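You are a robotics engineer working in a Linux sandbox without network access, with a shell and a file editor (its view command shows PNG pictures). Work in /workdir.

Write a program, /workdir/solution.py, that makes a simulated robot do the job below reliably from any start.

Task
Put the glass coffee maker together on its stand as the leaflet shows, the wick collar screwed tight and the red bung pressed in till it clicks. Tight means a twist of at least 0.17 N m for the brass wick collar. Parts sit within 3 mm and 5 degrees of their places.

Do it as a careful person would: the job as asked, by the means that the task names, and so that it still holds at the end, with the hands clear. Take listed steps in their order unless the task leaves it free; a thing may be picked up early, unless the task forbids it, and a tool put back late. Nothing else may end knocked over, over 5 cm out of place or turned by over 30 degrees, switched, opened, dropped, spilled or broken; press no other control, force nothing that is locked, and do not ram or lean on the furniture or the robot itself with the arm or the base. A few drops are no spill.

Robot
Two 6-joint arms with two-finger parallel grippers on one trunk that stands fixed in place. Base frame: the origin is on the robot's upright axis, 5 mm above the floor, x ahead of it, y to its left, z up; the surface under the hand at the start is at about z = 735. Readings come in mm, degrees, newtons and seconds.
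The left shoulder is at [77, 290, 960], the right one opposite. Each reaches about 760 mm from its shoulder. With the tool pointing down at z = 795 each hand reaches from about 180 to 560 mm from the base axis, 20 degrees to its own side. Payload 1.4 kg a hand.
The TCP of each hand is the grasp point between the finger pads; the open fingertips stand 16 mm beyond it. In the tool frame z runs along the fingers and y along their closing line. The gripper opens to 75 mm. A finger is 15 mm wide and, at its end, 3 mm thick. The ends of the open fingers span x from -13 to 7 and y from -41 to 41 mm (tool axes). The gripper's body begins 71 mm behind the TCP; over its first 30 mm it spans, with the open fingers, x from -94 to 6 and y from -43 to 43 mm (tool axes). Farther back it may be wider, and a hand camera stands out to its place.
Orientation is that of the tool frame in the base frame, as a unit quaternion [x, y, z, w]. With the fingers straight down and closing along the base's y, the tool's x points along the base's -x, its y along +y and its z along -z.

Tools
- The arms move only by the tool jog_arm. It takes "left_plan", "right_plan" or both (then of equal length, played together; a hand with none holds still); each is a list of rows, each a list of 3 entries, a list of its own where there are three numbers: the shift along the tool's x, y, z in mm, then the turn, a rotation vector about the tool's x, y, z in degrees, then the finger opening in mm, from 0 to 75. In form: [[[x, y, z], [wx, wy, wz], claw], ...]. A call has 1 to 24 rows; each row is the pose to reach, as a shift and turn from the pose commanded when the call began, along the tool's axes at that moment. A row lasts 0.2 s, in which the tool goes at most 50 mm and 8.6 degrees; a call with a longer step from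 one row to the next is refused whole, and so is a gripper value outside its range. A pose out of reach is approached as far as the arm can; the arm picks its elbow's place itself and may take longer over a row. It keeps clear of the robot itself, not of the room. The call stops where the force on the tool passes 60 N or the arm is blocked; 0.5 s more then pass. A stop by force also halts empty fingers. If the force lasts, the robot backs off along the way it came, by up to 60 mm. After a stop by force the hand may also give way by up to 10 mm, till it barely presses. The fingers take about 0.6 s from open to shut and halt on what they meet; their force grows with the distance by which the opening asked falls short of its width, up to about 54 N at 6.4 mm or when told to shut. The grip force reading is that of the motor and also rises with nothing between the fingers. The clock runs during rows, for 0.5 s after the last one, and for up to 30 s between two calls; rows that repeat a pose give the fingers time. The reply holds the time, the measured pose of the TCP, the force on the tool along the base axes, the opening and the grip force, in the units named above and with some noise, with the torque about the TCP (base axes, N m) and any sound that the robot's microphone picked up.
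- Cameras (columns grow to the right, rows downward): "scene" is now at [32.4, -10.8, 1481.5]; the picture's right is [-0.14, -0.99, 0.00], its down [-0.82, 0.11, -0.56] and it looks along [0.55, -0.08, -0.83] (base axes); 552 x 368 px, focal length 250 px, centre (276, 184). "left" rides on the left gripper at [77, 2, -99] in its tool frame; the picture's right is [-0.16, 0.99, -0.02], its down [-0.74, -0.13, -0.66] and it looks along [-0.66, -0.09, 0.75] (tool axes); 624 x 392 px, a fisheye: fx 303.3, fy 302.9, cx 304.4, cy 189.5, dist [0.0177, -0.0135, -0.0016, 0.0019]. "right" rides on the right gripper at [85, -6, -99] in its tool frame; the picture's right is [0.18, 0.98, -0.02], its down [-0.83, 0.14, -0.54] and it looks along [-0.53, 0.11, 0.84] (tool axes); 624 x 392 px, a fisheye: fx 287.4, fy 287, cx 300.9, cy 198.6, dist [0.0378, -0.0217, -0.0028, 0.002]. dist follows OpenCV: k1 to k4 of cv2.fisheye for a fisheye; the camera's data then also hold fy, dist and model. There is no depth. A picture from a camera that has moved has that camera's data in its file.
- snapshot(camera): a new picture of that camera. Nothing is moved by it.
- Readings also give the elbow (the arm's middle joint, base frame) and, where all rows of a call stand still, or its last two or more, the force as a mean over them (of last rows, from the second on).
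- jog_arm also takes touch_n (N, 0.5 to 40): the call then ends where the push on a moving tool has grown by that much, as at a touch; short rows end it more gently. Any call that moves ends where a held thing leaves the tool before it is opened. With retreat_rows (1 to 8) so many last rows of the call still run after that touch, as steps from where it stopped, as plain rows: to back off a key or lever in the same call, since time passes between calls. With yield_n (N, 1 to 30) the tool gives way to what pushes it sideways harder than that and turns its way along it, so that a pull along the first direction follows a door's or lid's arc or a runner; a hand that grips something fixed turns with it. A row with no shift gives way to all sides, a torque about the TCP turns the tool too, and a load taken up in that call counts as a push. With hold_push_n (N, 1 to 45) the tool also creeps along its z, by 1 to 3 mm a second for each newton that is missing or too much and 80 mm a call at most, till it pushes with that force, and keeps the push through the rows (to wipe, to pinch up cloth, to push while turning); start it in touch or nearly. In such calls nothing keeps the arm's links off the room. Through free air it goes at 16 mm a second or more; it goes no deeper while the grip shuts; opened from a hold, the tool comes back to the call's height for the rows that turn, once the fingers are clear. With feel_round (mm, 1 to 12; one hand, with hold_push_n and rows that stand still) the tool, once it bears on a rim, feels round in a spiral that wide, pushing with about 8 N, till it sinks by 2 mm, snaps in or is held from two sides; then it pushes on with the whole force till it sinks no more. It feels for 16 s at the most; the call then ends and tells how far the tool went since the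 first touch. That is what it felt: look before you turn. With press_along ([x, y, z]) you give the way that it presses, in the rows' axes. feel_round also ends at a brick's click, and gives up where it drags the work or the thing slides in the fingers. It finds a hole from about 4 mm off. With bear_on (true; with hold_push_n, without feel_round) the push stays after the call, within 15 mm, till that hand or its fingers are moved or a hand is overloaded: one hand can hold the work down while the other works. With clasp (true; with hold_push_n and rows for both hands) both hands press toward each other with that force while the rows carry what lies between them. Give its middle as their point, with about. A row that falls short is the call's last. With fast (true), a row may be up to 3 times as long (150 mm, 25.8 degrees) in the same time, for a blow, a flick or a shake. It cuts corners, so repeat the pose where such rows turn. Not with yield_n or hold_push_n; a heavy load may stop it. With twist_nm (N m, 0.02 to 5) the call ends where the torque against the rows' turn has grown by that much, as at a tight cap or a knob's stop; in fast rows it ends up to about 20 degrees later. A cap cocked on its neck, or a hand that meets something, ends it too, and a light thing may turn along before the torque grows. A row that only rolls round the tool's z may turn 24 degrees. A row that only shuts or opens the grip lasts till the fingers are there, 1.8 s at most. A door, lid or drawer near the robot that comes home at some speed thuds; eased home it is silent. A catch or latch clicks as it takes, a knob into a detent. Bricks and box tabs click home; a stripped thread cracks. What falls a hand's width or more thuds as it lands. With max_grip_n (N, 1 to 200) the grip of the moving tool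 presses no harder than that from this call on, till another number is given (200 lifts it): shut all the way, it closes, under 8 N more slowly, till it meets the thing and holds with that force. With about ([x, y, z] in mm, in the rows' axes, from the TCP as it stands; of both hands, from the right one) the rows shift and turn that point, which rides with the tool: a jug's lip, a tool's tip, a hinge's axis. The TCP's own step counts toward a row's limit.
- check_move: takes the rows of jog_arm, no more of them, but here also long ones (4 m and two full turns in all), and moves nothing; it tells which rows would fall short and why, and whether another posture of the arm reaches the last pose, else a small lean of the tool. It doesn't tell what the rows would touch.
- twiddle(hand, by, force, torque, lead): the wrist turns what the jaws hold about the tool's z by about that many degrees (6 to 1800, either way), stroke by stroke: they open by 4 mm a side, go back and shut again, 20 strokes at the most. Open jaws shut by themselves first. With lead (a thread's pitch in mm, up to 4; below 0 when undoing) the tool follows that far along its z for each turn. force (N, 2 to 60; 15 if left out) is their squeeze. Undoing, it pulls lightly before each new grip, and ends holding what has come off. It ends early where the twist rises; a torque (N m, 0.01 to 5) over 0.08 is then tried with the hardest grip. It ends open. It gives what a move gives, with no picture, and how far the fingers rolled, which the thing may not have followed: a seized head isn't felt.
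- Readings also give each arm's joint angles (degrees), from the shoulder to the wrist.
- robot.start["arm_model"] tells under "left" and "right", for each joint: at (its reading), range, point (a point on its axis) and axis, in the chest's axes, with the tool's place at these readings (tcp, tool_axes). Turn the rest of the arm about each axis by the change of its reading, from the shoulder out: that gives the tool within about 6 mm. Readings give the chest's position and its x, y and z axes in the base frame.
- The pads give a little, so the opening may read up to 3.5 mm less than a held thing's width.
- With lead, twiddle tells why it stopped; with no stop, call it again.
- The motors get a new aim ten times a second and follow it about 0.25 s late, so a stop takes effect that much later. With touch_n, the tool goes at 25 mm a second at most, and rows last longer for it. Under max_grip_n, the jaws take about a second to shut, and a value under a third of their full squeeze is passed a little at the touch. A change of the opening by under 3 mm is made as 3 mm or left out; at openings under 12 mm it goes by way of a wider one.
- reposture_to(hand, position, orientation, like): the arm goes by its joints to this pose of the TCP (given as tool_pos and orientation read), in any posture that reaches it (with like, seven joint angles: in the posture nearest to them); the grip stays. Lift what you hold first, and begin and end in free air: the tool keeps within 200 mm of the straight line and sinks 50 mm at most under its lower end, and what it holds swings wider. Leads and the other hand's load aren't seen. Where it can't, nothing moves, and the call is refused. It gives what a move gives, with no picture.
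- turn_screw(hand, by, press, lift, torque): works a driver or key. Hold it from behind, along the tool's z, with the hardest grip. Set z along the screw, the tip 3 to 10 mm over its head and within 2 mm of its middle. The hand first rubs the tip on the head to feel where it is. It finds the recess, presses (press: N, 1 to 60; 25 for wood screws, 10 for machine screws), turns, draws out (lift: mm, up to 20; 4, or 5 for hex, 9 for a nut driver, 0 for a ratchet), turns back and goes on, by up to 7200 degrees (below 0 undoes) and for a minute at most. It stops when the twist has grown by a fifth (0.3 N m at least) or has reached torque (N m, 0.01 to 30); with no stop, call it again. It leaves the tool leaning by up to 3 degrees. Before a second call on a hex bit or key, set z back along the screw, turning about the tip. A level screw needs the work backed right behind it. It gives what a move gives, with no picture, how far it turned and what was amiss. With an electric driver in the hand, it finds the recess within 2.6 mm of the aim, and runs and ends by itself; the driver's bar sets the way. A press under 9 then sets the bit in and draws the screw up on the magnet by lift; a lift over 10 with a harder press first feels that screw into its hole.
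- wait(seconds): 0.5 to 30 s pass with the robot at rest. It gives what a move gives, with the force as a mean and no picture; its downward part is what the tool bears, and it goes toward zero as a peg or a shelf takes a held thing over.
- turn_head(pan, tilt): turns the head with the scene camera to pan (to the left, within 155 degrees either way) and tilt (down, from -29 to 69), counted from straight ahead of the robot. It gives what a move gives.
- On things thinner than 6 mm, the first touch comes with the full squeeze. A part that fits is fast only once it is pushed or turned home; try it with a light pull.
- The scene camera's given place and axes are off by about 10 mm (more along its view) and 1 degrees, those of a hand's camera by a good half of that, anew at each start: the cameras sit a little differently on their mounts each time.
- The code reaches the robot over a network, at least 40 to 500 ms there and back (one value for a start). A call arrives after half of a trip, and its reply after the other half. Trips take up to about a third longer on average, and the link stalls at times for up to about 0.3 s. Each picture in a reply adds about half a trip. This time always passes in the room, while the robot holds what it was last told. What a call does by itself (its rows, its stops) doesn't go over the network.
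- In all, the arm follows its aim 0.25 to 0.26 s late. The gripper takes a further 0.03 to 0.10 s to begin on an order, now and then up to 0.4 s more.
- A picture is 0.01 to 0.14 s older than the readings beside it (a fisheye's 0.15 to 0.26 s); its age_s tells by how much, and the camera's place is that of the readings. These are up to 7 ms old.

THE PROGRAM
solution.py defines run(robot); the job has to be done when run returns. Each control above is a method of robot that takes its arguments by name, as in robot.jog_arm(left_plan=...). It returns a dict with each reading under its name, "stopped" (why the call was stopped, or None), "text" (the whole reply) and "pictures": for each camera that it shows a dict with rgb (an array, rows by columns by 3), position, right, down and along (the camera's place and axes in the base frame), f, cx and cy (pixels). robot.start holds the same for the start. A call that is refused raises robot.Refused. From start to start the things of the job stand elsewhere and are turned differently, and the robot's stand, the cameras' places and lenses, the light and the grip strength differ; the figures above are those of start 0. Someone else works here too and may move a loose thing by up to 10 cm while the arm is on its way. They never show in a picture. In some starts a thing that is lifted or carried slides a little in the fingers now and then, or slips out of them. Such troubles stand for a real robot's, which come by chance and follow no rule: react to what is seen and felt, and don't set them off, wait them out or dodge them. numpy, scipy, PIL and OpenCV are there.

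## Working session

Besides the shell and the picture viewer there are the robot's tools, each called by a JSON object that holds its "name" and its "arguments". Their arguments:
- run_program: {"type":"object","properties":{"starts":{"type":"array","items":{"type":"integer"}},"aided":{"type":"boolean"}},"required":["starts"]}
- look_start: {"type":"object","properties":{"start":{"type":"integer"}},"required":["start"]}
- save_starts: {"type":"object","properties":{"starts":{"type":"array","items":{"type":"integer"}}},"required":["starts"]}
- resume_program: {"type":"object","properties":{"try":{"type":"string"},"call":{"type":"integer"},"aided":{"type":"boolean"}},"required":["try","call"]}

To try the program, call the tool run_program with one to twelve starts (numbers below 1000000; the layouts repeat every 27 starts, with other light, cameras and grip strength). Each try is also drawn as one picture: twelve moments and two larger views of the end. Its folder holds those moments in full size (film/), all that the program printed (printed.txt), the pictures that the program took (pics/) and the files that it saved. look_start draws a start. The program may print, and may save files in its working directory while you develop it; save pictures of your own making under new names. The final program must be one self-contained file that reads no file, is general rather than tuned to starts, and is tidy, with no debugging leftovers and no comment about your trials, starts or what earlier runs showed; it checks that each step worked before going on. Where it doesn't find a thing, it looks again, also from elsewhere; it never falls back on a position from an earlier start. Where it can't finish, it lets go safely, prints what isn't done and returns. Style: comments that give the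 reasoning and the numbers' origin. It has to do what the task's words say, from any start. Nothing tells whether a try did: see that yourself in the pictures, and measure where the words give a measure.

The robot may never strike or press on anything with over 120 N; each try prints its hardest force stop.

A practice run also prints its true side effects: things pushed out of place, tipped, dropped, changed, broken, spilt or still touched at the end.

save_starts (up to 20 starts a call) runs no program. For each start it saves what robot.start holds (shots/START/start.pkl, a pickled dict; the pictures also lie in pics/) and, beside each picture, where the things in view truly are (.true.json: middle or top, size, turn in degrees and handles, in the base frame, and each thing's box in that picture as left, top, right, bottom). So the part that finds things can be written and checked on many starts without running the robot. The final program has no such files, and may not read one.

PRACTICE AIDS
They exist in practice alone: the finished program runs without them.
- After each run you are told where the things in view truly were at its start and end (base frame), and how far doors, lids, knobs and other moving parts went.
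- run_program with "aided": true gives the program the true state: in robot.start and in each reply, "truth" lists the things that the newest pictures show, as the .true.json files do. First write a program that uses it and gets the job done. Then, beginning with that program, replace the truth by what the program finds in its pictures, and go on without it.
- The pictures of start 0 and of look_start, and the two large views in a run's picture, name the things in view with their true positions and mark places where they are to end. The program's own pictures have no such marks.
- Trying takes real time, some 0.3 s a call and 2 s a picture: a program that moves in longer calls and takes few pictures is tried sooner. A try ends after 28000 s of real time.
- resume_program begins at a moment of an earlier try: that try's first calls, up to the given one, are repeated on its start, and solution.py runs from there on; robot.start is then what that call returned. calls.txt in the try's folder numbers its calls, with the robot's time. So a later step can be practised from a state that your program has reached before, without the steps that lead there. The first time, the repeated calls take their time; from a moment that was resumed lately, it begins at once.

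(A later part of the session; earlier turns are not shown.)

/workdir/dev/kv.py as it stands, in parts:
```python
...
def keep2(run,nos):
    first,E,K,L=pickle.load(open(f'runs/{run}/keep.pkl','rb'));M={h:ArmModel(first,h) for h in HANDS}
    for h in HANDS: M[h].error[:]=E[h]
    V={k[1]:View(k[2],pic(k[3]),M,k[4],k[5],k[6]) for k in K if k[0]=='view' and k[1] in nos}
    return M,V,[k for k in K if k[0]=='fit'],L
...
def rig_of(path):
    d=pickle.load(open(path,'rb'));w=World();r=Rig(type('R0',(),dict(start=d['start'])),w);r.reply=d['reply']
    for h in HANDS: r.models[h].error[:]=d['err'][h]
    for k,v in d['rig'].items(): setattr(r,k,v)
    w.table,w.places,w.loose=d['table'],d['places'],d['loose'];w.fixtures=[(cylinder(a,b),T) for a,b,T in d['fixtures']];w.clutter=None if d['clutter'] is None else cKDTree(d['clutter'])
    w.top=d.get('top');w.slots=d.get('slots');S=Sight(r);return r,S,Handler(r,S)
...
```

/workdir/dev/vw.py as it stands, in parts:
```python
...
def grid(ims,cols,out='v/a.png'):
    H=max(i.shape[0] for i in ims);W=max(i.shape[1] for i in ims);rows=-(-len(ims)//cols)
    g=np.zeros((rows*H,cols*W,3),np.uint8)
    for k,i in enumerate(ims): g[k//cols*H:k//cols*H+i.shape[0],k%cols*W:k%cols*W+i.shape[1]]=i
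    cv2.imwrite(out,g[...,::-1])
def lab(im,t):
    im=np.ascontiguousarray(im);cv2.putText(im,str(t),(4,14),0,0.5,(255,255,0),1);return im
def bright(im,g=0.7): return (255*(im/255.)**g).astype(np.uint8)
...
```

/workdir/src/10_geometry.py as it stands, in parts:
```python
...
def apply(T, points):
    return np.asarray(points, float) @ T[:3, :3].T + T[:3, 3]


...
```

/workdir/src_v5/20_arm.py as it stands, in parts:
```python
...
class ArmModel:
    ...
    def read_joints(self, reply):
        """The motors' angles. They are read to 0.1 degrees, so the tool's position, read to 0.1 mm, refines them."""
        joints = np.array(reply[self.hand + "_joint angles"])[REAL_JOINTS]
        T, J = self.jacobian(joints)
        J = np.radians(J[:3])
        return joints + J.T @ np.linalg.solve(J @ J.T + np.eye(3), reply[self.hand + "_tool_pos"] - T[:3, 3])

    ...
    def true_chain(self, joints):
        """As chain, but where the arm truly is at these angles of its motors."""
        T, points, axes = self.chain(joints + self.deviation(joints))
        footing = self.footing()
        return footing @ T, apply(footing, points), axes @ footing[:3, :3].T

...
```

{"name": "resume_program", "arguments": {"try": "033_start11", "call": 303, "aided": true}}

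```text
start 11: the program ran to its end; ended at 1362 s after 370 calls; force stops 0; side effects: none; picture: runs/036_start11/film.png
truly, at the start (base frame, mm): coffee maker stand middle [492.0, 55.0, 781.0], turned -80.0 degrees; copper spirit burner middle [429.0, 154.0, 755.0], turned -60.0 degrees; glass globe middle [527.0, 275.0, 799.0], turned -101.0 degrees; glass funnel middle [575.0, -273.0, 847.0], turned -84.0 degrees; blue filter rod middle [566.0, -184.0, 802.0], turned -84.0 degrees; black funnel lid middle [365.0, -148.0, 754.0], turned -121.0 degrees; brass wick collar middle [530.0, 176.0, 747.0], turned -108.0 degrees; red rubber bung middle [328.0, 192.0, 750.0], turned -67.0 degrees; leaflet middle [713.0, 292.0, 869.0], turned -90.0 degrees
truly, at the end (base frame, mm): coffee maker stand middle [492.0, 55.0, 781.0], turned -80.0 degrees; copper spirit burner middle [502.0, 57.0, 769.0], turned 38.0 degrees; glass globe middle [524.0, 346.0, 799.0], turned -100.0 degrees; glass funnel middle [575.0, -273.0, 847.0], turned -84.0 degrees; blue filter rod middle [566.0, -184.0, 802.0], turned -84.0 degrees; black funnel lid middle [365.0, -148.0, 754.0], turned -121.0 degrees; brass wick collar middle [502.0, 57.0, 791.0], turned -47.0 degrees; red rubber bung middle [328.0, 192.0, 750.0], turned -67.0 degrees
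Screwing the wick collar tight: the lamp slipped out of the left hand
```

```bash
cd /workdir && grep -v "truth\|lift F\|^     w \|>review\|>measure_grip\|>watch\|>bring\|>release\|>set_down" runs/036_start11/dbg.txt | grep -v "fit \(bung\|lid\|globe\|stand\|\^\)" | cut -c1-150 | head -90
```

```text
303 635s >recover the lamp slipped out of the left hand
304 638s >check lamp
     fit lamp     [308, 311] d [ 0.4  0.8 -0.5] rot [-0.  0. -0.] share 0.03 n 411
     fit lamp     [308, 311] d [-12.2  -1.7   4.5] rot [-4.2  2.6 -0. ] share 0.07 n 406
311 653s >search lamp
     fit lamp     [314, 320, 317, 323] d [-3.5 -2.7 -1.1] rot [ 0. -0. -0.] share 0.22 n 246
     fit lamp     [323, 314] d [-2.  -1.2 -0.8] rot [ 0. -0. -0.] share 0.23 n 307
   fallen lamp [483.1 273.8 757.8] lean 90 head 94 share 0.57 n 626 | true [500.0, 263.0] foot 734.0 tilt 90
332 691s >refresh
     fit lamp     [335, 337] d [-0.7  0.1  0.7] rot [-0.8 -0.1  0.1] share 0.67 n 153
337 709s >lift_lamp
337 709s >workplace lamp
337 709s >fetch lamp [380.  260.  740.3]
337 709s >turn_over lamp
337 709s >pick lamp Plan(score=24.90833163195855, hand='left', pitch=-89.92656668950438)
343 733s >close_on left lamp -7.009985431639824
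     fit lamp     [345] d [ 0.6  0.8 -2.2] rot [-0.9 -0.1  2. ] share 0.67 n 268
     fit lamp     [348] d [ 0.1 -1.5  0.3] rot [0.5 0.1 0.2] share 0.72 n 320
   closed True 51.0 | true [499.0, 264.0] foot 732.0 tilt 90 rel 0.0 | true [496.0, 286.0] foot 746.0 tilt 90
     fit lamp     [358] d [ 0.4 -0.1 -0.2] rot [-0.   0.4 -0.2] share 0.73 n 337
     fit lamp     [358] d [ 0.4 -0.1 -0.2] rot [-0.   0.4 -0.3] share 0.70 n 341
   grip True [484.7 248.3 790.3] lean 89.9 | true [498.0, 264.0] foot 766.0 tilt 90
358 754s >put left [400.  260.  766.3]
     fit lamp     [361] d [-0.2 -0.1  0.5] rot [-0.   0.4 -0.1] share 0.70 n 327
     fit lamp     [361] d [-0.2 -0.1  0.6] rot [-0.   0.4 -0.1] share 0.70 n 334
   grip True [401.  260.9 821.7] lean 89.9 | true [418.0, 277.0] foot 797.0 tilt 90
370 778s >check lamp left
     fit lamp     [375, 378] d [10.1 -0.4  1.5] rot [ 0.7 -0.1  0.4] share 0.64 n 320
379 801s >turn_over lamp
379 801s >pick lamp Plan(score=13.304267613359446, hand='left', pitch=-53.30106204992278)
385 822s >close_on left lamp -6.333130429016659
     fit lamp     [387] d [-0.8 -2.1 -0.9] rot [-0.3  0.  -0.3] share 0.81 n 289
     fit lamp     [390] d [0.4 0.6 0.4] rot [-0.2  0.  -0.1] share 0.80 n 362
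   closed True 50.1 | true [429.0, 277.0] foot 729.0 tilt 90 rel 179.0 | true [432.0, 299.0] foot 741.0 tilt 90
     fit lamp     [399] d [ 0.2 -0.1 -0.2] rot [-0.1  0.1 -0.2] share 0.76 n 395
     fit lamp     [399] d [ 0.4 -0.1 -0.6] rot [-0.2  0.  -0.2] share 0.79 n 398
   grip True [408.5 259.4 792. ] lean 90.2 | true [427.0, 276.0] foot 763.0 tilt 90
399 843s >put left [400.  260.  747.9]
     fit lamp     [403] d [ 0.4  0.1 -0.1] rot [-0.1  0.4 -0.1] share 0.69 n 394
     fit lamp     [403] d [ 0.4  0.1 -0.1] rot [-0.1  0.5 -0.2] share 0.69 n 397
   grip True [405.4 224.7 789.3] lean 18.1 | true [420.0, 227.0] foot 783.0 tilt 19
   ! 408 {'the left forearm leant on something, up to 4 N': ''}
   ! 409 {'the left forearm leant on something, up to 11 N': ''}
   ! 410 {'the left forearm leant on something, up to 8 N': ''}
412 871s >check lamp left
     fit lamp     [417, 421] d [ 1.3  3.  -1.3] rot [-0. -0.  0.] share 0.66 n 376
422 896s >pick lamp Plan(score=34.0, hand='right', pitch=50)
429 910s >close_on right lamp 58.451834648592644
     fit lamp     [431] d [-0.5  2.4  0.3] rot [ 0. -0. -0.] share 0.73 n 254
     fit lamp     [434] d [ 0.2 -0.  -0.1] rot [ 0.  0. -0.] share 0.70 n 296
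   closed True 29.1 | true [420.0, 258.0] foot 736.0 tilt 0 rel -79.0 | true [420.0, 258.0] foot 766.0 tilt 0
     fit lamp     [444] d [-0.3  0.1 -0.1] rot [-0.1  0.6  0.1] share 0.64 n 296
     fit lamp     [444] d [-0.3  0.   0. ] rot [-0.   1.1  0. ] share 0.65 n 296
   grip True [406.4 264.5 768.6] lean 0.1 | true [421.0, 260.0] foot 770.0 tilt 0
444 931s >put right [380.  260.  740.3]
     fit lamp     [447] d [0. 0. 0.] rot [-0.  -0.1  0. ] share 0.75 n 296
     fit lamp     [447] d [-0.1  0.1  0.3] rot [-0.   0.1  0. ] share 0.75 n 296
   grip True [369.  221.3 778.6] lean 0.6 | true [385.0, 216.0] foot 780.0 tilt 1
     fit lamp     [460] d [ 0.9  0.1 -0.5] rot [0. 0. 0.] share 0.82 n 253
462 970s >fetch lamp [380.6 262.3 733.8]
462 970s >pick lamp Plan(score=34.0, hand='left', pitch=0)
468 981s >close_on left lamp -6.681269853678693
     fit lamp     [470] d [-0.7 -1.8 -0.4] rot [ 0. -0. -0.] share 0.74 n 273
     fit lamp     [473] d [ 0.3 -0.7 -0.1] rot [-0. -0.  0.] share 0.73 n 307
   closed True 28.8 | true [396.0, 258.0] foot 736.0 tilt 0 rel -79.0 | true [396.0, 258.0] foot 766.0 tilt 0
     fit lamp     [481] d [ 0.  -0.2  0.7] rot [ 0.  -0.1  0. ] share 0.67 n 276
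     fit lamp     [481] d [-0.  -0.2  1. ] rot [ 0.1 -0.5  0. ] share 0.70 n 274
   grip True [378.6 260.9 765.8] lean 0.6 | true [394.0, 258.0] foot 768.0 tilt 1
     fit burner   [484] d [ 0.1  0.  -0.1] rot [-0. -0.  0.] share 0.82 n 101
     fit burner   [484] d [ 0. -0.  0.] rot [-0. -0.  0.] share 0.00 n 38
     fit lamp     [486] d [-0.1  0.   0.3] rot [ 0.  -0.3  0. ] share 0.68 n 272
     fit lamp     [486] d [-0.   0.   0.3] rot [ 0.1 -0.7  0. ] share 0.68 n 273
   grip True [378.9 260.3 768.1] lean 0.3 | true [395.0, 258.0] foot 771.0 tilt 1
   ! 487 {'stopped': 'stopped in row 5 (left hand): the held thing left the tool; the commanded pose is now the measured one'}
TROUBLE 487 Dropped('the lamp slipped out of the left hand') feel_loads < jog < travel < screw_collar
== mark trouble1 call 487
   time 1008.8
487 1009s >recover the lamp slipped out of the left hand
488 1012s >check lamp
     fit lamp     [492, 495] d [ 0.1  0.  -0. ] rot [-0. -0.  0.] share 0.01 n 394
     fit lamp     [492, 495] d [2.1 2.1 0.8] rot [ 1.5 -3.5  0. ] share 0.03 n 396
495 1026s >search lamp
     fit lamp     [498, 501, 507] d [-0.3 -0.8 -0.7] rot [ 0. -0.  0.] share 0.68 n 511
507 1047s >refresh
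     fit lamp     [510, 512] d [ 0.5  1.3 -0.2] rot [-0. -0. -0.] share 0.65 n 178
512 1054s >lift_lamp
512 1054s >workplace lamp
512 1054s >fetch lamp [380.  260.  740.3]
512 1054s >pick lamp Plan(score=32.0, hand='left', pitch=50)
518 1066s >close_on left lamp 13.863340968098061
```

```bash
cd /workdir && grep -h "leant" runs/03*/dbg.txt | wc -l; python3 - <<'E'
exec(open('dev/kv.py').read().split("if __name")[0])
M,V,F,L=keep2('036_start11',range(400,420));r,S,H=rig_of('runs/036_start11/state_trouble1.pkl');w=r.world
print({n:T[:3,3].round() for n,T in w.places.items()},M['left'].limits,M['left'].points[0])
for n in range(401,414):
    name,k,rep=L[n-304]
    if 'left_joint angles' in rep:
        q=M['left'].read_joints(rep);T,P,A=M['left'].true_chain(q);print(n,name,q.round(),T[:3,3].round(),rep['left_force'],[a for a in rep if 'leant' in a])
        if n==409: print(P.round(),apply(T,[[-94,44,-71],[-94,-44,-71],[-94,0,-101],[85,0,-107]]).round())
grid([lab(bright(v.rgb[::-1,::-1]).copy(),n) for n,v in V.items() if n<412],2)
E
```

```text
6
{'stand': array([490.,  60., 734.]), 'bung': array([313., 194., 734.]), 'funnel': array([ 564., -270.,  749.]), 'lid': array([ 351., -146.,  734.]), 'globe': array([507., 346., 733.]), 'rod': array([ 553., -181.,  751.]), 'lamp': array([372., 261., 853.])} [[-148.  173.]
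 [ -88.  118.]
 [   2.  175.]
 [ -88.   88.]
 [   2.  178.]
 [-118.  118.]] [ 59.8 299.9 919.2]
401 jog_arm [ 29.  53.  81.  66. 116. -42.] [405. 223. 809.] [-6.1, 3.7, 0.6] []
402 wait [ 29.  53.  81.  66. 116. -42.] [405. 223. 809.] [-1.7, 1.0, -1.6] []
404 wait [ 29.  53.  81.  66. 116. -42.] [405. 223. 809.] [-2.2, 0.1, -0.1] []
406 wait [ 29.  53.  81.  66. 116. -42.] [405. 223. 809.] [-1.3, 0.8, -1.7] []
408 jog_arm [ 25.  55.  88.  56. 118. -46.] [401. 258. 766.] [-4.6, 2.2, 1.6] ['the left forearm leant on something, up to 4 N']
409 jog_arm [ 25.  55.  88.  55. 118. -46.] [401. 258. 765.] [-1.7, -0.3, 2.1] ['the left forearm leant on something, up to 11 N']
[[  57.  297.  914.]
 [  75.  289.  956.]
 [ 272.  199. 1106.]
 [ 447.  116.  944.]
 [ 455.  112.  861.]
 [ 418.  148.  847.]] [[462. 148. 768.]
 [375. 135. 769.]
 [421. 124. 793.]
 [402. 265. 902.]]
410 jog_arm [ 24.  55.  88.  55. 117. -46.] [403. 257. 763.] [0.8, -0.4, -1.1] ['the left forearm leant on something, up to 8 N']
411 jog_arm [ 24.  55.  88.  55. 117. -46.] [404. 257. 764.] [-2.2, 0.5, 0.8] []
412 jog_arm [ 28.  53.  79.  68. 116. -43.] [410. 227. 811.] [-0.2, 1.0, -0.6] []
413 jog_arm [ 28.  53.  79.  68. 116. -43.] [409. 227. 811.] [-0.3, -0.6, -0.8] []
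```

View /workdir/v/a.png

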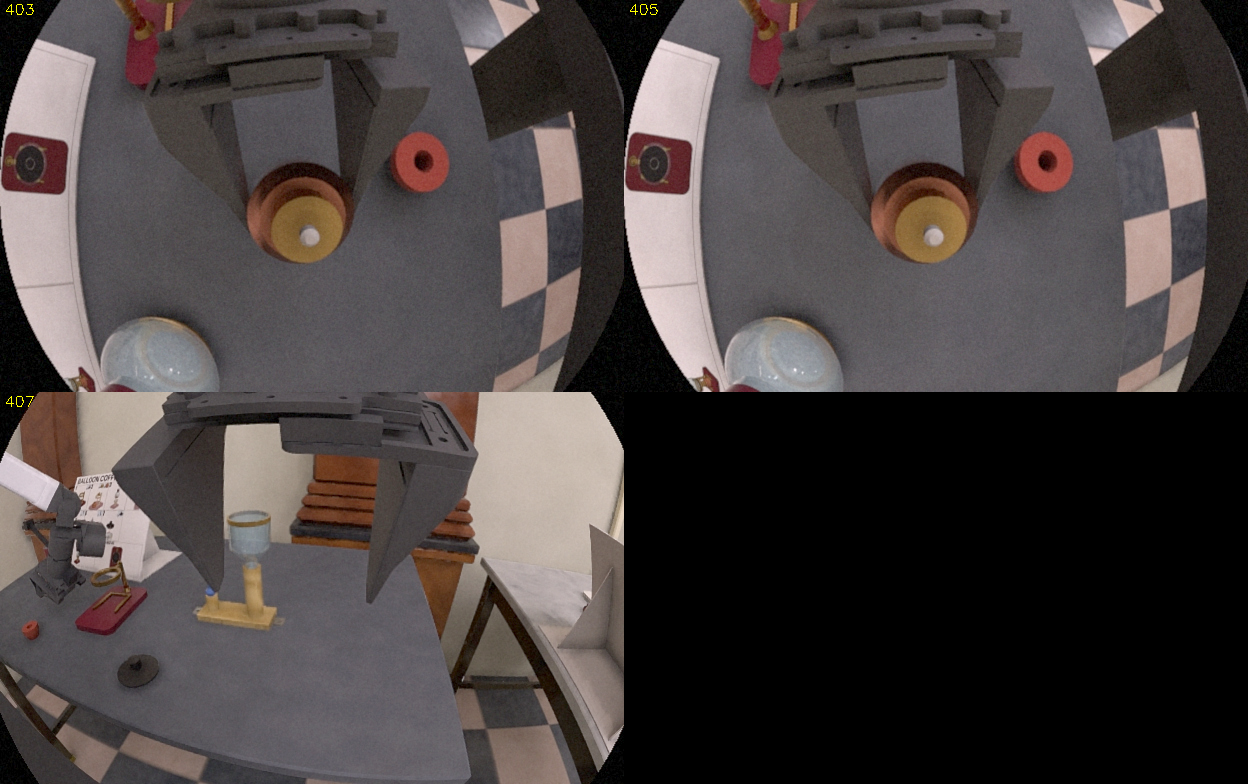

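```bash
cd /workdir && wc -l src/*.py && ls dev runs | head -100 && cat src/60_world.py
```

```text
   142 src/10_geometry.py
   105 src/20_arm.py
   137 src/25_view.py
   131 src/30_calib.py
    78 src/40_shapes.py
    84 src/45_parts.py
   109 src/50_fit.py
    78 src/55_search.py
    79 src/60_world.py
   319 src/70_rig.py
   365 src/80_sight.py
   384 src/85_handle.py
   405 src/90_job.py
     9 src/95_run.py
  2425 total
dev:
__pycache__
all.pkl
ba.py
base0.py
base1.py
cam.py
dry.py
dry2.py
dry3.py
dryall.sh
e1.py
e2.py
e3.py
e4.py
ed.py
endst.py
fitall.py
fitfinger.py
fitkin.py
full.py
fun1.pkl
fun4.pkl
fun5.pkl
fun6.pkl
fun7.pkl
h.py
kin.py
kv.py
lag.py
ld.py
lib.py
mk.sh
mont.py
mounts.pkl
odd.py
sfm.py
sv.py
t1.py
t10.py
t11.py
t14.py
t15.py
t2.py
t20.py
t21.py
t22.py
t23.py
t24.py
t25.py
t26.py
t27.py
t28.py
t3.py
t4.py
t5.py
t6.py
t7.py
t8.py
t9.py
t_cal.py
t_fall.py
t_fit.py
top11.pkl
vw.py
w0.pkl
w1.pkl
w10.pkl
w11.pkl
w12.pkl
w13.pkl
w2.pkl
w3.pkl
w4.pkl
w5.pkl
w6.pkl
w7.pkl
w8.pkl
w9.pkl
x1.py
x10.py
x11.py
x12.py
x13.py
x14.py
x15.py
x16.py
x17.py
x18.py
x19.py
x2.py
x3.py
x4.py
x5.py
x6.py
x7.py
x8.py
x9.py

runs:


# --------------------------------------------------------- room and planning

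class Trouble(Exception):
    """A step that did not work out."""


STRAY = 100.0    # how far someone else may move a loose thing


@lru_cache(maxsize=None)
def gripper_points(width):
    """Points over the fingers and the gripper's body (tool axes)."""
    points = []
    for z in (14.2, 10, 5, 0, -6, -13.5, -21, -30, -38, -47, -57, -66):
        far = np.interp(z, *FINGER_FAR_EDGE)
        for x in np.linspace(far, 6, int((6 - far) / 9) + 2):
            for y in (np.interp(z, *FINGER_SPLAY), np.interp(z, *FINGER_THICKNESS)):
                points += [(x, width / 2 + y, z), (x, -width / 2 - y, z)]
    body = np.stack(np.meshgrid(np.linspace(-94, 6, 9), np.linspace(-44, 44, 8), [-71, -86, -101]), -1).reshape(-1, 3)
    on_surface = (body[:, 2] == -71) | (np.abs(body[:, 1]) == 44) | (np.abs(body[:, 0] + 44) == 50)
    return np.vstack([points, body[on_surface]])


@lru_cache(maxsize=None)
def gripper_tree(width):
    return cKDTree(gripper_points(width))


def arm_balls(model, T, pivots):
    """Balls (centres, radii) round the camera, its bracket, the wrist and the forearm."""
    camera = model.camera()
    housing = apply(camera, [0, 0, -10])
    hand = [housing] + [(x, housing[1] * x / 70, -110) for x in (15, 30, 45, 60)] + [(-44, 0, -125), (-44, 0, -160)]
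    forearm = np.linspace(pivots[3], pivots[2], 6)
    return np.vstack([apply(T, hand), (pivots[3] + pivots[4]) / 2, forearm]), np.array([16] + [8] * 4 + [38] * 3 + [48] * 6)


class World:
    """Where things are believed to be."""

    def __init__(self):
        # Until the table has been seen, everything below this height counts as taken: the tallest
        # part, the funnel in its rack, stands 207 mm above a table at about 735.
        self.table = 960.0
        self.top = None        # which plots are the table's free top
        self.places = {}       # pose of each part that is not in a hand
        self.loose = set()     # the parts that stand free on the table
        self.slots = {}        # the poses of the funnel and the rod in their rack
        self.fixtures = []     # (shape, pose) of the rack, which only has to be kept clear of
        self.clutter = None    # points seen on other things, such as the leaflet

    def in_rack(self, name):
        return name in self.slots and name in self.places and np.linalg.norm((self.places[name] - self.slots[name])[:2, 3]) < 15

    def obstacles(self, ignore=()):
        return [(SHAPES[name], T) for name, T in self.places.items() if name not in ignore] + self.fixtures

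    def clearance(self, points, radii=0.0, ignore=(), wary=False):
        """Least distance from these balls to anything but the things named; if wary, also to
        wherever a loose part may have been moved."""
        # The trunk and the shoulders, as large as check_move shows the robot to take them.
        room = np.minimum(box_distance(points, [0, 0, 0], [175, 400, 850]), box_distance(np.abs(points), [60, 300, 0], [70, 70, 990], 70))
        if "table" not in ignore:
            room = np.minimum(room, points[:, 2] - self.table)
        if self.clutter is not None:    # a thing may reach 30 mm beyond the features on it
            room = np.minimum(room, self.clutter.query(points, distance_upper_bound=150)[0] - 30)
        for name in self.loose if wary else ():
            aside = np.hypot(*(points - self.places[name][:3, 3])[:, :2].T) - SHAPES[name].radius - STRAY
            room = np.minimum(room, np.maximum(aside, points[:, 2] - self.table - SHAPES[name].height))
        least = (room - radii).min()
        for shape, T in self.obstacles(ignore):
            local = apply(inverse(T), points)
            rough = np.maximum(np.hypot(local[:, 0], local[:, 1]) - shape.radius, local[:, 2] - shape.height) - radii
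            near = rough < least
            if near.any():
                least = min(least, (shape.distance(local[near]) - np.broadcast_to(radii, near.shape)[near]).min())
        return float(least)
```

```bash
cd /workdir && grep -n -i "leant" runs/03*/dbg.txt runs/03*/calls.txt 2>/dev/null | cut -c1-400 | head -20; cat src/20_arm.py
```

```text
runs/033_start28/dbg.txt:184:   ! 336 {'the right forearm leant on something, up to 4 N': ''}
runs/033_start28/dbg.txt:204:   ! 364 {'the right forearm leant on something, up to 7 N': ''}
runs/033_start28/dbg.txt:205:   ! 367 {'the right forearm leant on something, up to 4 N': ''}
runs/036_start11/dbg.txt:85:   ! 408 {'the left forearm leant on something, up to 4 N': ''}
runs/036_start11/dbg.txt:86:   ! 409 {'the left forearm leant on something, up to 11 N': ''}
runs/036_start11/dbg.txt:88:   ! 410 {'the left forearm leant on something, up to 8 N': ''}


# ---------------------------------------------------------------- arm model

REAL_JOINTS = [0, 1, 3, 4, 5, 6]    # the third of the seven readings is a joint that this arm lacks
# Masses (kg) of the links beyond joints 2 to 6, estimated from their size, and the give of each
# joint (degrees per N m) that, with these masses, accounts for the sag that the cameras measure.
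LINK_MASS = np.array([1.4, 1.0, 0.45, 0.4, 0.7])
JOINT_GIVE = np.array([0.0, 0.05, 0.04, 0.2, 0.8, 0.0])
BACKLASH = np.array([0.08, 0, 0, 0, 0, 0])    # degrees either way; gravity takes it up in the other joints
OFFSETS, CAMERA, SAG, FOOTING = slice(0, 6), slice(6, 12), 12, slice(13, 18)


class ArmModel:
    """Kinematics of one arm, and the errors of its readings as far as they are calibrated.

    `error` holds the joints' constant offsets, the camera's shift and turn in its own axes, the
    relative size of the sag under gravity less one, and the shift and tilt of the arm's foot.
    """

    def __init__(self, start, hand):
        model = start["arm_model"][hand]
        chest = pose(start["chest position"], nearest_turn(np.array(start["chest axes"]).T))
        self.hand = hand
        self.home = np.array(model["at"])[REAL_JOINTS]
        self.limits = np.array(model["range"])[REAL_JOINTS]
        self.points = apply(chest, np.array(model["point"])[REAL_JOINTS])
        self.axes = unit(np.array(model["axis"])[REAL_JOINTS] @ chest[:3, :3].T)
        self.tool = chest @ pose(model["tcp"], nearest_turn(np.array(model["tool_axes"]).T))
        self.base = self.points[0] * [1, 1, 0]
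        self.error = np.zeros(18)
        self.mount = inverse(self.read_pose(start)) @ camera_pose(start["pictures"][hand])

    def read_pose(self, reply):
        return pose(reply[self.hand + "_tool_pos"], Rotation.from_quat(reply[self.hand + "_orientation"]).as_matrix())

    def read_joints(self, reply):
        """The motors' angles. They are read to 0.1 degrees, so the tool's position, read to 0.1 mm, refines them."""
        joints = np.array(reply[self.hand + "_joint angles"])[REAL_JOINTS]
        T, J = self.jacobian(joints)
        J = np.radians(J[:3])
        return joints + J.T @ np.linalg.solve(J @ J.T + np.eye(3), reply[self.hand + "_tool_pos"] - T[:3, 3])

    def chain(self, joints):
        """The tool's pose, and a point on each joint's axis with that axis."""
        R, t, points, axes = np.eye(3), np.zeros(3), np.zeros((6, 3)), np.zeros((6, 3))
        for i in range(6):
            points[i], axes[i] = R @ self.points[i] + t, R @ self.axes[i]
            R = R @ turn(self.axes[i] * (joints[i] - self.home[i]))
            t = points[i] - R @ self.points[i]
        return pose(t, R) @ self.tool, points, axes

    def jacobian(self, joints):
        """The tool's pose, and its shift and turn per radian of each joint."""
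        T, points, axes = self.chain(joints)
        return T, np.vstack([(skew(axes) @ (T[:3, 3] - points)[..., None])[..., 0].T, axes.T])

    def invert(self, target, guess):
        """The chain's angles for a pose, or None (damped least squares; a radian counts as 200 mm)."""
        joints, last, scale = np.array(guess, float), np.inf, np.radians([1, 1, 1, 200, 200, 200])
        for _ in range(40):
            T, J = self.jacobian(joints)
            miss = np.r_[target[:3, 3] - T[:3, 3], scale[3:] * turn_of(target[:3, :3] @ T[:3, :3].T)]
            size, J = np.linalg.norm(miss), J * scale[:, None]
            if size < 0.02 or abs(last - size) < 1e-3 * size:
                break
            step = np.linalg.solve(J.T @ J + 0.01 * np.eye(6), J.T @ miss)
            joints, last = joints + step * min(1, 25 / np.abs(step).max()), size
            joints = np.clip(joints, self.limits[:, 0] - 8, self.limits[:, 1] + 8)
        return joints if size < 0.2 else None

    def sag(self, joints):
        T, points, axes = self.chain(joints)
        centres = np.vstack([(points[1:4] + points[2:5]) / 2, points[5], apply(T, [-40, 0, -95])])
        moments = np.cumsum((centres * LINK_MASS[:, None])[::-1], 0)[::-1]
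        masses = np.cumsum(LINK_MASS[::-1])[::-1]
        torque = (skew(moments - masses[:, None] * points[1:]) @ (-9.81e-3 * UP) * axes[1:]).sum(1)
        return JOINT_GIVE * np.r_[0, torque]

    def deviation(self, joints):
        return self.error[OFFSETS] + (1 + self.error[SAG]) * self.sag(joints)

    def footing(self):
        R = turn([*self.error[FOOTING][3:], 0])
        return pose(self.points[0] - R @ self.points[0] + self.error[FOOTING][:3], R)

    def true_chain(self, joints):
        """As chain, but where the arm truly is at these angles of its motors."""
        T, points, axes = self.chain(joints + self.deviation(joints))
        footing = self.footing()
        return footing @ T, apply(footing, points), axes @ footing[:3, :3].T

    def camera(self):
        """The camera's true pose in the tool frame."""
        return self.mount @ pose(self.error[CAMERA][:3], turn(self.error[CAMERA][3:]))

    def solve(self, target, guess):
        """Motor angles that truly put the tool at the target, or None."""
        links = self.invert(inverse(self.footing()) @ target, guess)
        return None if links is None else links - self.deviation(links - self.error[OFFSETS])

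    def slack(self, joints):
        """Degrees left to the nearest joint limit; the elbow is straight at 14, and stiff near it."""
        low = np.maximum(self.limits[:, 0], [-180, -180, 22, -180, 8, -180])
        return float(np.minimum(joints - low, self.limits[:, 1] - joints).min())
```

```bash
cd /workdir && ls -la runs/ | head -3; ls runs/ | wc -l; ls -d runs/*/ | tail -30; sed -n 170,215p runs/033_start28/dbg.txt | cut -c1-260; cat dev/kv.py; cat dev/h.py; cat dev/full.py
```

```text
total 368
drwxr-xr-x 92 agent agent 4096 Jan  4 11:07 .
drwxr-xr-x 16 agent agent 4096 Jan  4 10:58 ..
90
runs/031_start5/
runs/031_start6/
runs/031_start7/
runs/032_start0/
runs/033_start0/
runs/033_start10/
runs/033_start11/
runs/033_start12/
runs/033_start13/
runs/033_start2/
runs/033_start28/
runs/033_start3/
runs/033_start31/
runs/033_start5/
runs/033_start8/
runs/033_start9/
runs/034_start28/
runs/035_start27/
runs/035_start28/
runs/035_start29/
runs/035_start30/
runs/035_start31/
runs/035_start32/
runs/035_start33/
runs/035_start34/
runs/035_start35/
runs/035_start36/
runs/035_start37/
runs/035_start38/
runs/036_start11/
325 672s >insert left
325 672s >bring left [ 509.1 -146.   809.9]
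   LAG left [ -6.1   4.8 -17.3] False ['left']
327 682s >measure_grip left
     fit globe    [329] d [ 0.5  0.2 -0.3] rot [ 0.1  0.6 -0.1] share 0.57 n 257
     fit globe    [329] d [-0.1  0.3 -1.1] rot [ 0.2 -2.  -0.3] share 0.55 n 271
   grip True [ 506.2 -142.3  838.8] lean 1.0 | true [509.0, -149.0] foot 844.0 tilt 0
329 683s >review left [ 509.1 -146.   809.9]
     fit bung     [331, 333] d [0. 0. 0.] rot [-0. -0. -0.] share 0.36 n 36
     fit lid      [331, 333] d [-1.1 -0.8  2. ] rot [-0. -0. -0.] share 0.83 n 225
333 687s >enter left -44.81033197720237
   LAG left [ -6.8   4.3 -22.4] False ['left']
   LAG left [ -5.7   5.2 -21.1] False ['left']
335 692s >watch right
   ! 336 {'the right forearm leant on something, up to 4 N': ''}
341 706s >line_up left -44.81033197720237 3.0
     fit ^stand   [338] d [ 1.3 -3.2 -3.7] rot [-0.  0. -0.] share 0.66 n 582
     fit ^stand   [341] d [ 2.1 -3.8 -2.1] rot [ 0.  0. -0.] share 0.63 n 590
     fit ^stand   [343] d [0. 0. 0.] rot [0. 0. 0.] share 0.00 n 0
     fit globe    [338, 341] d [0.4 1.2 1.5] rot [-0.2 -0.8 -0. ] share 0.66 n 689
   LAG left [ -4.7   5.5 -16.4] False ['left']
   LAG left [ -5.2   5.5 -23.6] False ['left']
   LAG left [ -5.6   6.2 -18.5] False ['left']
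   LAG left [ -6.3   6.3 -22.9] False ['left']
   LAG left [ -5.9   5.8 -20.7] False ['left']
     fit ^stand   [351] d [ 2.2 -3.8 -2.1] rot [ 0.  0. -0.] share 0.64 n 590
     fit ^stand   [353] d [0. 0. 0.] rot [0. 0. 0.] share 0.00 n 0
     fit globe    [351] d [-0.7 -0.1  0.1] rot [-0.1 -0.2 -0. ] share 0.69 n 340
   ease in globe [ 1.2 -0.3  0.7] | true [512.0, -154.0] foot 816.0 tilt 0
355 736s >lower left -44.81033197720237
358 740s >release left
361 747s >is_home globe left
     fit ^stand   [363] d [0. 0. 0.] rot [0. 0. 0.] share 0.00 n 0
363 748s >watch right
   ! 364 {'the right forearm leant on something, up to 7 N': ''}
   ! 367 {'the right forearm leant on something, up to 4 N': ''}
     fit ^stand   [363] d [0. 0. 0.] rot [0. 0. 0.] share 0.00 n 0
     fit ^stand   [366] d [ 1.2 -4.2 -3.3] rot [0. 0. 0.] share 0.58 n 507
     fit ^stand   [370] d [ 0.4 -4.4 -1.2] rot [-0.  0. -0.] share 0.74 n 309
     fit globe    [366, 370] d [ 1.7 -1.  -0.3] rot [-0.7 -0.4 -0. ] share 0.57 n 548
   home True | true [512.0, -154.0] foot 814.0 tilt 0
== mark step3 call 370
   time 765.6
370 766s >assemble bung
370 766s >fetch bung [ 509.1 -146.   920.4]
372 775s >pick bung Plan(score=24.98236381961901, hand='right', pitch=50)
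exec(open('/workdir/dev/vw.py').read())
def pic(p): return p if p['rgb'].ndim==3 else dict(p,rgb=cv2.imdecode(p['rgb'],1)[...,::-1])
def keep(run):
    first,E,K,L=pickle.load(open(f'runs/{run}/keep.pkl','rb'));M={h:ArmModel(first,h) for h in HANDS}
    for h in HANDS: M[h].error[:]=E[h]
    V={k[1]:View(k[2],pic(k[3]),M,k[4],k[5],k[6]) for k in K if k[0]=='view'}
    return M,V,[k for k in K if k[0]=='fit'],L
def keep2(run,nos):
    first,E,K,L=pickle.load(open(f'runs/{run}/keep.pkl','rb'));M={h:ArmModel(first,h) for h in HANDS}
    for h in HANDS: M[h].error[:]=E[h]
    V={k[1]:View(k[2],pic(k[3]),M,k[4],k[5],k[6]) for k in K if k[0]=='view' and k[1] in nos}
    return M,V,[k for k in K if k[0]=='fit'],L
def showfits(run,sel=None,out='v/a.png',cols=4,size=380,half=None,dots=True):
    M,V,F,L=keep(run);ims=[]
    for i,f in enumerate(F):
        if sel is not None and i not in sel and i-len(F) not in sel: continue
        _,n,level,start,spread,pivot,T,S=f;sh=SHAPES[n.strip('^')];sh2=Upper(sh,level) if level else sh
        if level: sh2.radius=sh.radius
        for no,fr,o in S:
            if no in V: ims.append(lab(overlay(V[no],[(sh2,fr@T)],half,[(SHAPES[a],b) for a,b in o],size,dots),f'{i} {n} v{no}'))
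    grid(ims,cols,out)
def rig_of(path):
    d=pickle.load(open(path,'rb'));w=World();r=Rig(type('R0',(),dict(start=d['start'])),w);r.reply=d['reply']
    for h in HANDS: r.models[h].error[:]=d['err'][h]
    for k,v in d['rig'].items(): setattr(r,k,v)
    w.table,w.places,w.loose=d['table'],d['places'],d['loose'];w.fixtures=[(cylinder(a,b),T) for a,b,T in d['fixtures']];w.clutter=None if d['clutter'] is None else cKDTree(d['clutter'])
    w.top=d.get('top');w.slots=d.get('slots');S=Sight(r);return r,S,Handler(r,S)
if __name__=='__main__' and len(sys.argv)>1: showfits(sys.argv[1],[int(a) for a in sys.argv[2:]] or None)
# dev harness appended after src: recording
import pickle,time
np.set_printoptions(precision=2,suppress=True,linewidth=200)
def tpose(t): return pose(t['centre'][:2]+[t['foot_top_z'][0]],turn([0,0,t['yaw']+90]))@pose([12.1,0,0]) if 'stand' in t['name'] else pose(t['centre'][:2]+[t['foot_top_z'][0]])
class Spy:
    def __init__(s,robot): s.robot=robot;s.start=robot.start;s.Refused=robot.Refused;s.n=0;s.truth={};s.log=[];s.fresh=[];s.note(robot.start)
    def note(s,r):
        for t in r.get('truth') or []: s.truth[t['name'].split()[-1]]=t
    def __getattr__(s,name):
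        def f(**k):
            r=getattr(s.robot,name)(**k);s.n+=1;s.note(r)
            if name=='snapshot': s.last=r['pictures'][k['camera']];s.fresh=[t['name'].split()[-1] for t in r.get('truth') or []]
            s.log.append((name,k,{a:b for a,b in r.items() if a not in('pictures','text')}))
            extra={a:b for a,b in r.items() if not a.startswith(('left_','right_','chest','head','text','truth','pictures','time_s','stopped in','stops so far','taken')) and 'joints allow' not in a and b is not None}
            if extra: log('   !',s.n,extra)
            return r
        return f
LOG=open('dbg.txt','w');KEEP=[]
def log(*a): print(*a,file=LOG,flush=True)
def nameof(sh): return next((n for n,s in SHAPES.items() if s is sh),None) or '^'+nameof(sh.shape)
_fit=fit_shape;QUIET=[False]
def fit_shape(shape,start,spread,sightings,pivot=(0,0,0)):
    f=_fit(shape,start,spread,sightings,pivot)
    if not QUIET[0]:
        log('     fit %-8s'%nameof(shape),[getattr(s[0],'no',-1) for s in sightings],'d',(apply(f.T,pivot)-apply(start,pivot)).round(1),'rot',turn_of(f.T[:3,:3]@start[:3,:3].T).round(1),'share %.2f n %d'%(f.share,f.count))
        KEEP.append(('fit',nameof(shape),getattr(shape,'level',None),start,spread,pivot,f.T,[(getattr(v,'no',-1),fr,[(n,T) for s,T in o for n in SHAPES if SHAPES[n] is s]) for v,fr,o in sightings]))
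    return f
_look=Rig.look
def look(s,h):
    v=_look(s,h);v.no=s.robot.n
    KEEP.append(('view',v.no,h,dict(s.robot.last,rgb=cv2.imencode('.jpg',s.robot.last['rgb'][...,::-1],[cv2.IMWRITE_JPEG_QUALITY,98,cv2.IMWRITE_JPEG_SAMPLING_FACTOR,cv2.IMWRITE_JPEG_SAMPLING_FACTOR_444])[1]),v.joints,v.widths,v.loads));return v
Rig.look=look
def trace(cls,*names):
    for n in names:
        def mk(f,n):
            def g(s,*a,**k):
                r=getattr(s,'rig',s);log(f'{r.robot.n} {r.reply["time_s"]:.0f}s >{n}',*[x.round(1) if isinstance(x,np.ndarray) and x.ndim==1 else x for x in a if not(isinstance(x,(list,np.ndarray)) and np.ndim(x)!=1) and not (isinstance(x,list) and x and isinstance(x[0],View))])
                return f(s,*a,**k)
            return g
        if hasattr(cls,n): setattr(cls,n,mk(getattr(cls,n),n))
trace(Handler,'pick','put','release','bring','fetch','line_up','lower');trace(Sight,'search','watch')
def say(r,h,tag=''):
    T=r.tool(h);p=r.reply
    log(f"{r.robot.n} {p['time_s']:6.1f} {tag:10s} p",T[:3,3].round(1),'z',(T[:3,2]*57.3).round(1),'yaw %.1f'%hand_yaw(T),'F',p[h+'_force'],'M',p[h+'_wrist_torque'],'w',p[h+'_width'],p[h+'_grasp_force'],*(('held',r.held(h)[:3,3].round(1)) if h in r.loads else ()))
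def tell(r,*names):
    for n in names:
        t=r.robot.truth.get(n)
        if t: log('      truth',n,'' if n in r.robot.fresh else '(old)',t['centre'],'yaw',t['yaw'],'tilt',t['tilt'],t['foot_top_z'])
def state(r):
    w=r.world
    return dict(start=r.first,err={h:r.models[h].error for h in HANDS},rig={k:getattr(r,k) for k in 'motors aim aim_unsure play drag bias opening loads span heard barred'.split()},reply={k:v for k,v in r.reply.items() if k!='pictures'},
      top=w.top,table=w.table,slots=w.slots,places=w.places,loose=w.loose,fixtures=[(s.radius,s.height,T) for s,T in w.fixtures],clutter=None if w.clutter is None else np.array(w.clutter.data),truth=r.robot.truth,n=r.robot.n)
def mark(r,tag): pickle.dump(state(r),open(f'state_{tag}.pkl','wb'));log('== mark',tag,'call',r.robot.n);log('   time',r.reply['time_s'])
def restore(robot,path):
    d=pickle.load(open(path,'rb'));w=World();r=Rig(type('R0',(),dict(start=d['start'])),w);r.robot=robot;r.first=d['start'];r.reply=d['reply']
    for h in HANDS: r.models[h].error[:]=d['err'][h]
    for k,v in d['rig'].items(): setattr(r,k,v)
    w.table,w.places,w.loose=d['table'],d['places'],d['loose'];w.fixtures=[(cylinder(a,b),T) for a,b,T in d['fixtures']];w.clutter=None if d['clutter'] is None else cKDTree(d['clutter'])
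    w.top=d['top'] if 'top' in d else pickle.load(open('/workdir/dev/top11.pkl','rb'))
    w.slots=d.get('slots') or {n:w.places[n] for n in RACK_POSTS if n in w.places}
    robot.truth=d['truth'];robot.n=d['n'];return r
def begin(robot,path=None):
    spy=Spy(robot)
    if path: r=restore(spy,path)
    else: r=Rig(spy,World());r.first=robot.start
    return r
def finish(r): pickle.dump((r.first,{h:r.models[h].error for h in HANDS},KEEP,r.robot.log),open('keep.pkl','wb'))
trace(Job,'workplace','start_collar','run_down','lift_lamp','take_body','wrench','place_lamp','slide_lamp','assemble','press_bung','lay_aside','recover')
trace(Handler,'insert','enter','is_home','close_on','set_down','stopover','turn_over');trace(Sight,'review','check','measure_grip','refresh','tour')
Berth.__repr__=lambda s:str(s.position.round(1))
import traceback
def after(cls,n,f):
    g=getattr(cls,n)
    def k(s,*a,**kw):
        out=g(s,*a,**kw);f(s,out,*a,**kw);return out
    setattr(cls,n,k)
def tr(r,n):
    t=r.robot.truth.get('burner' if n=='lamp' else n);return '' if not t else f"| true {t['centre'][:2]} foot {t['foot_top_z'][0]} tilt {t['tilt']}"
def rel(r):
    t=r.robot.truth;return wrap(t['collar']['yaw']-t['burner']['yaw']) if 'collar' in t and 'burner' in t else ''
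after(Job,'twist',lambda s,t,h:log('   twist %.3f'%t))
def _fo(s,ok,h,poses,pace,force=(0,0,0),*a,**k):
    if all(s.opening[x]==0 for x in HANDS) and s.width(OTHER[h])>40: log('     w yaw %.1f'%hand_yaw(s.tool(h)),'M',s.reply[h+'_wrist_torque'][2],s.reply[OTHER[h]+'_wrist_torque'][2],'lag6 %.1f'%(s.aim[h]-s.motors[h])[5],'rel',rel(s))
    elif pace==5 and a: log('     lift F %.1f'%force[2],(s.tool(h)-poses[-1])[:3,3].round(1),'z %.0f'%s.tool(h)[2,3],'ang %.1f'%apart(s.tool(h),poses[-1])[1])
    elif s.opening[h]==27: log('     p',np.round(force[2]),s.tool(h)[:3,3].round(1),s.reply[h+'_force'],list(k),tr(s,'bung'))
after(Rig,'follow',_fo)
def _ea(s,o,h,T,rows=2):
    if rows>2: n,g=s.loads[h];log('   ease in',n,(s.held(h)[:3,3]-(T@g)[:3,3]).round(1),tr(s,n))
after(Rig,'ease',_ea)
after(Handler,'close_on',lambda s,o,h,n,*a,**k:log('   closed',o,s.rig.width(h),tr(s.rig,n),*(('rel',rel(s.rig),tr(s.rig,'collar')) if n=='lamp' else ())))
after(Sight,'measure_grip',lambda s,o,h:log('   grip',o,s.rig.held(h)[:3,3].round(1),'lean %.1f'%lean(s.rig.held(h)),tr(s.rig,s.rig.loads[h][0])))
after(Handler,'is_home',lambda s,o,n,h:log('   home',o,tr(s.rig,n)))
_ad=Rig.adapt
def _adapt(s,h):
    m=s.models[h];lag=m.chain(s.motors[h])[0][:3,3]-m.chain(s.aim[h]-s.drag[h])[0][:3,3]
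    if lag[2]>5 or np.hypot(*lag[:2])>7-0.5*min(lag[2],0): log('   LAG',h,lag.round(1),s.aim_unsure[h],list(s.loads))
    return _ad(s,h)
Rig.adapt=_adapt
_ff=Sight.find_fallen
def ff(s,n,v):
    q=QUIET[0];QUIET[0]=True
    try: f=_ff(s,n,v)
    finally: QUIET[0]=q
    log('   fallen',n,middle(n,f.T).round(1),'lean %.0f head %.0f share %.2f n %d'%(lean(f.T),bearing(f.T[:3,2]),f.share,f.count),tr(s.rig,n));return f
Sight.find_fallen=ff
def job_of(robot,path=None):
    r=begin(robot,path);j=Job.__new__(Job);j.rig,j.world=r,r.world;j.sight=Sight(r);j.handler=Handler(r,j.sight);return j
def go(robot,path=None,first=0,last=99,pre=None):
    j=job_of(robot,path);r=j.rig;cnt=[0]
    def wrapped(step):
        def f():
            try: step()
            except Exception as e:
                log('TROUBLE',r.robot.n,repr(e),' < '.join(f.name for f in traceback.extract_tb(e.__traceback__)[::-1] if len(f.name)>1));tell(r,*r.robot.fresh);cnt[0]+=1;mark(r,f'trouble{cnt[0]}');raise
        return f
    try:
        if pre: pre(j)
        for k,(text,step) in enumerate(j.steps()):
            if first<=k<=last:
                QUIET[0]=k==0
                if not j.attempt(text,wrapped(step)): log('FAILED',text);break
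                mark(r,f'step{k}')
                if k==0: log({n:T[:3,3].round(1).tolist() for n,T in r.world.places.items()});tell(r,*r.robot.truth)
        j.attempt('clear',wrapped(j.withdraw))
    finally: finish(r)
```

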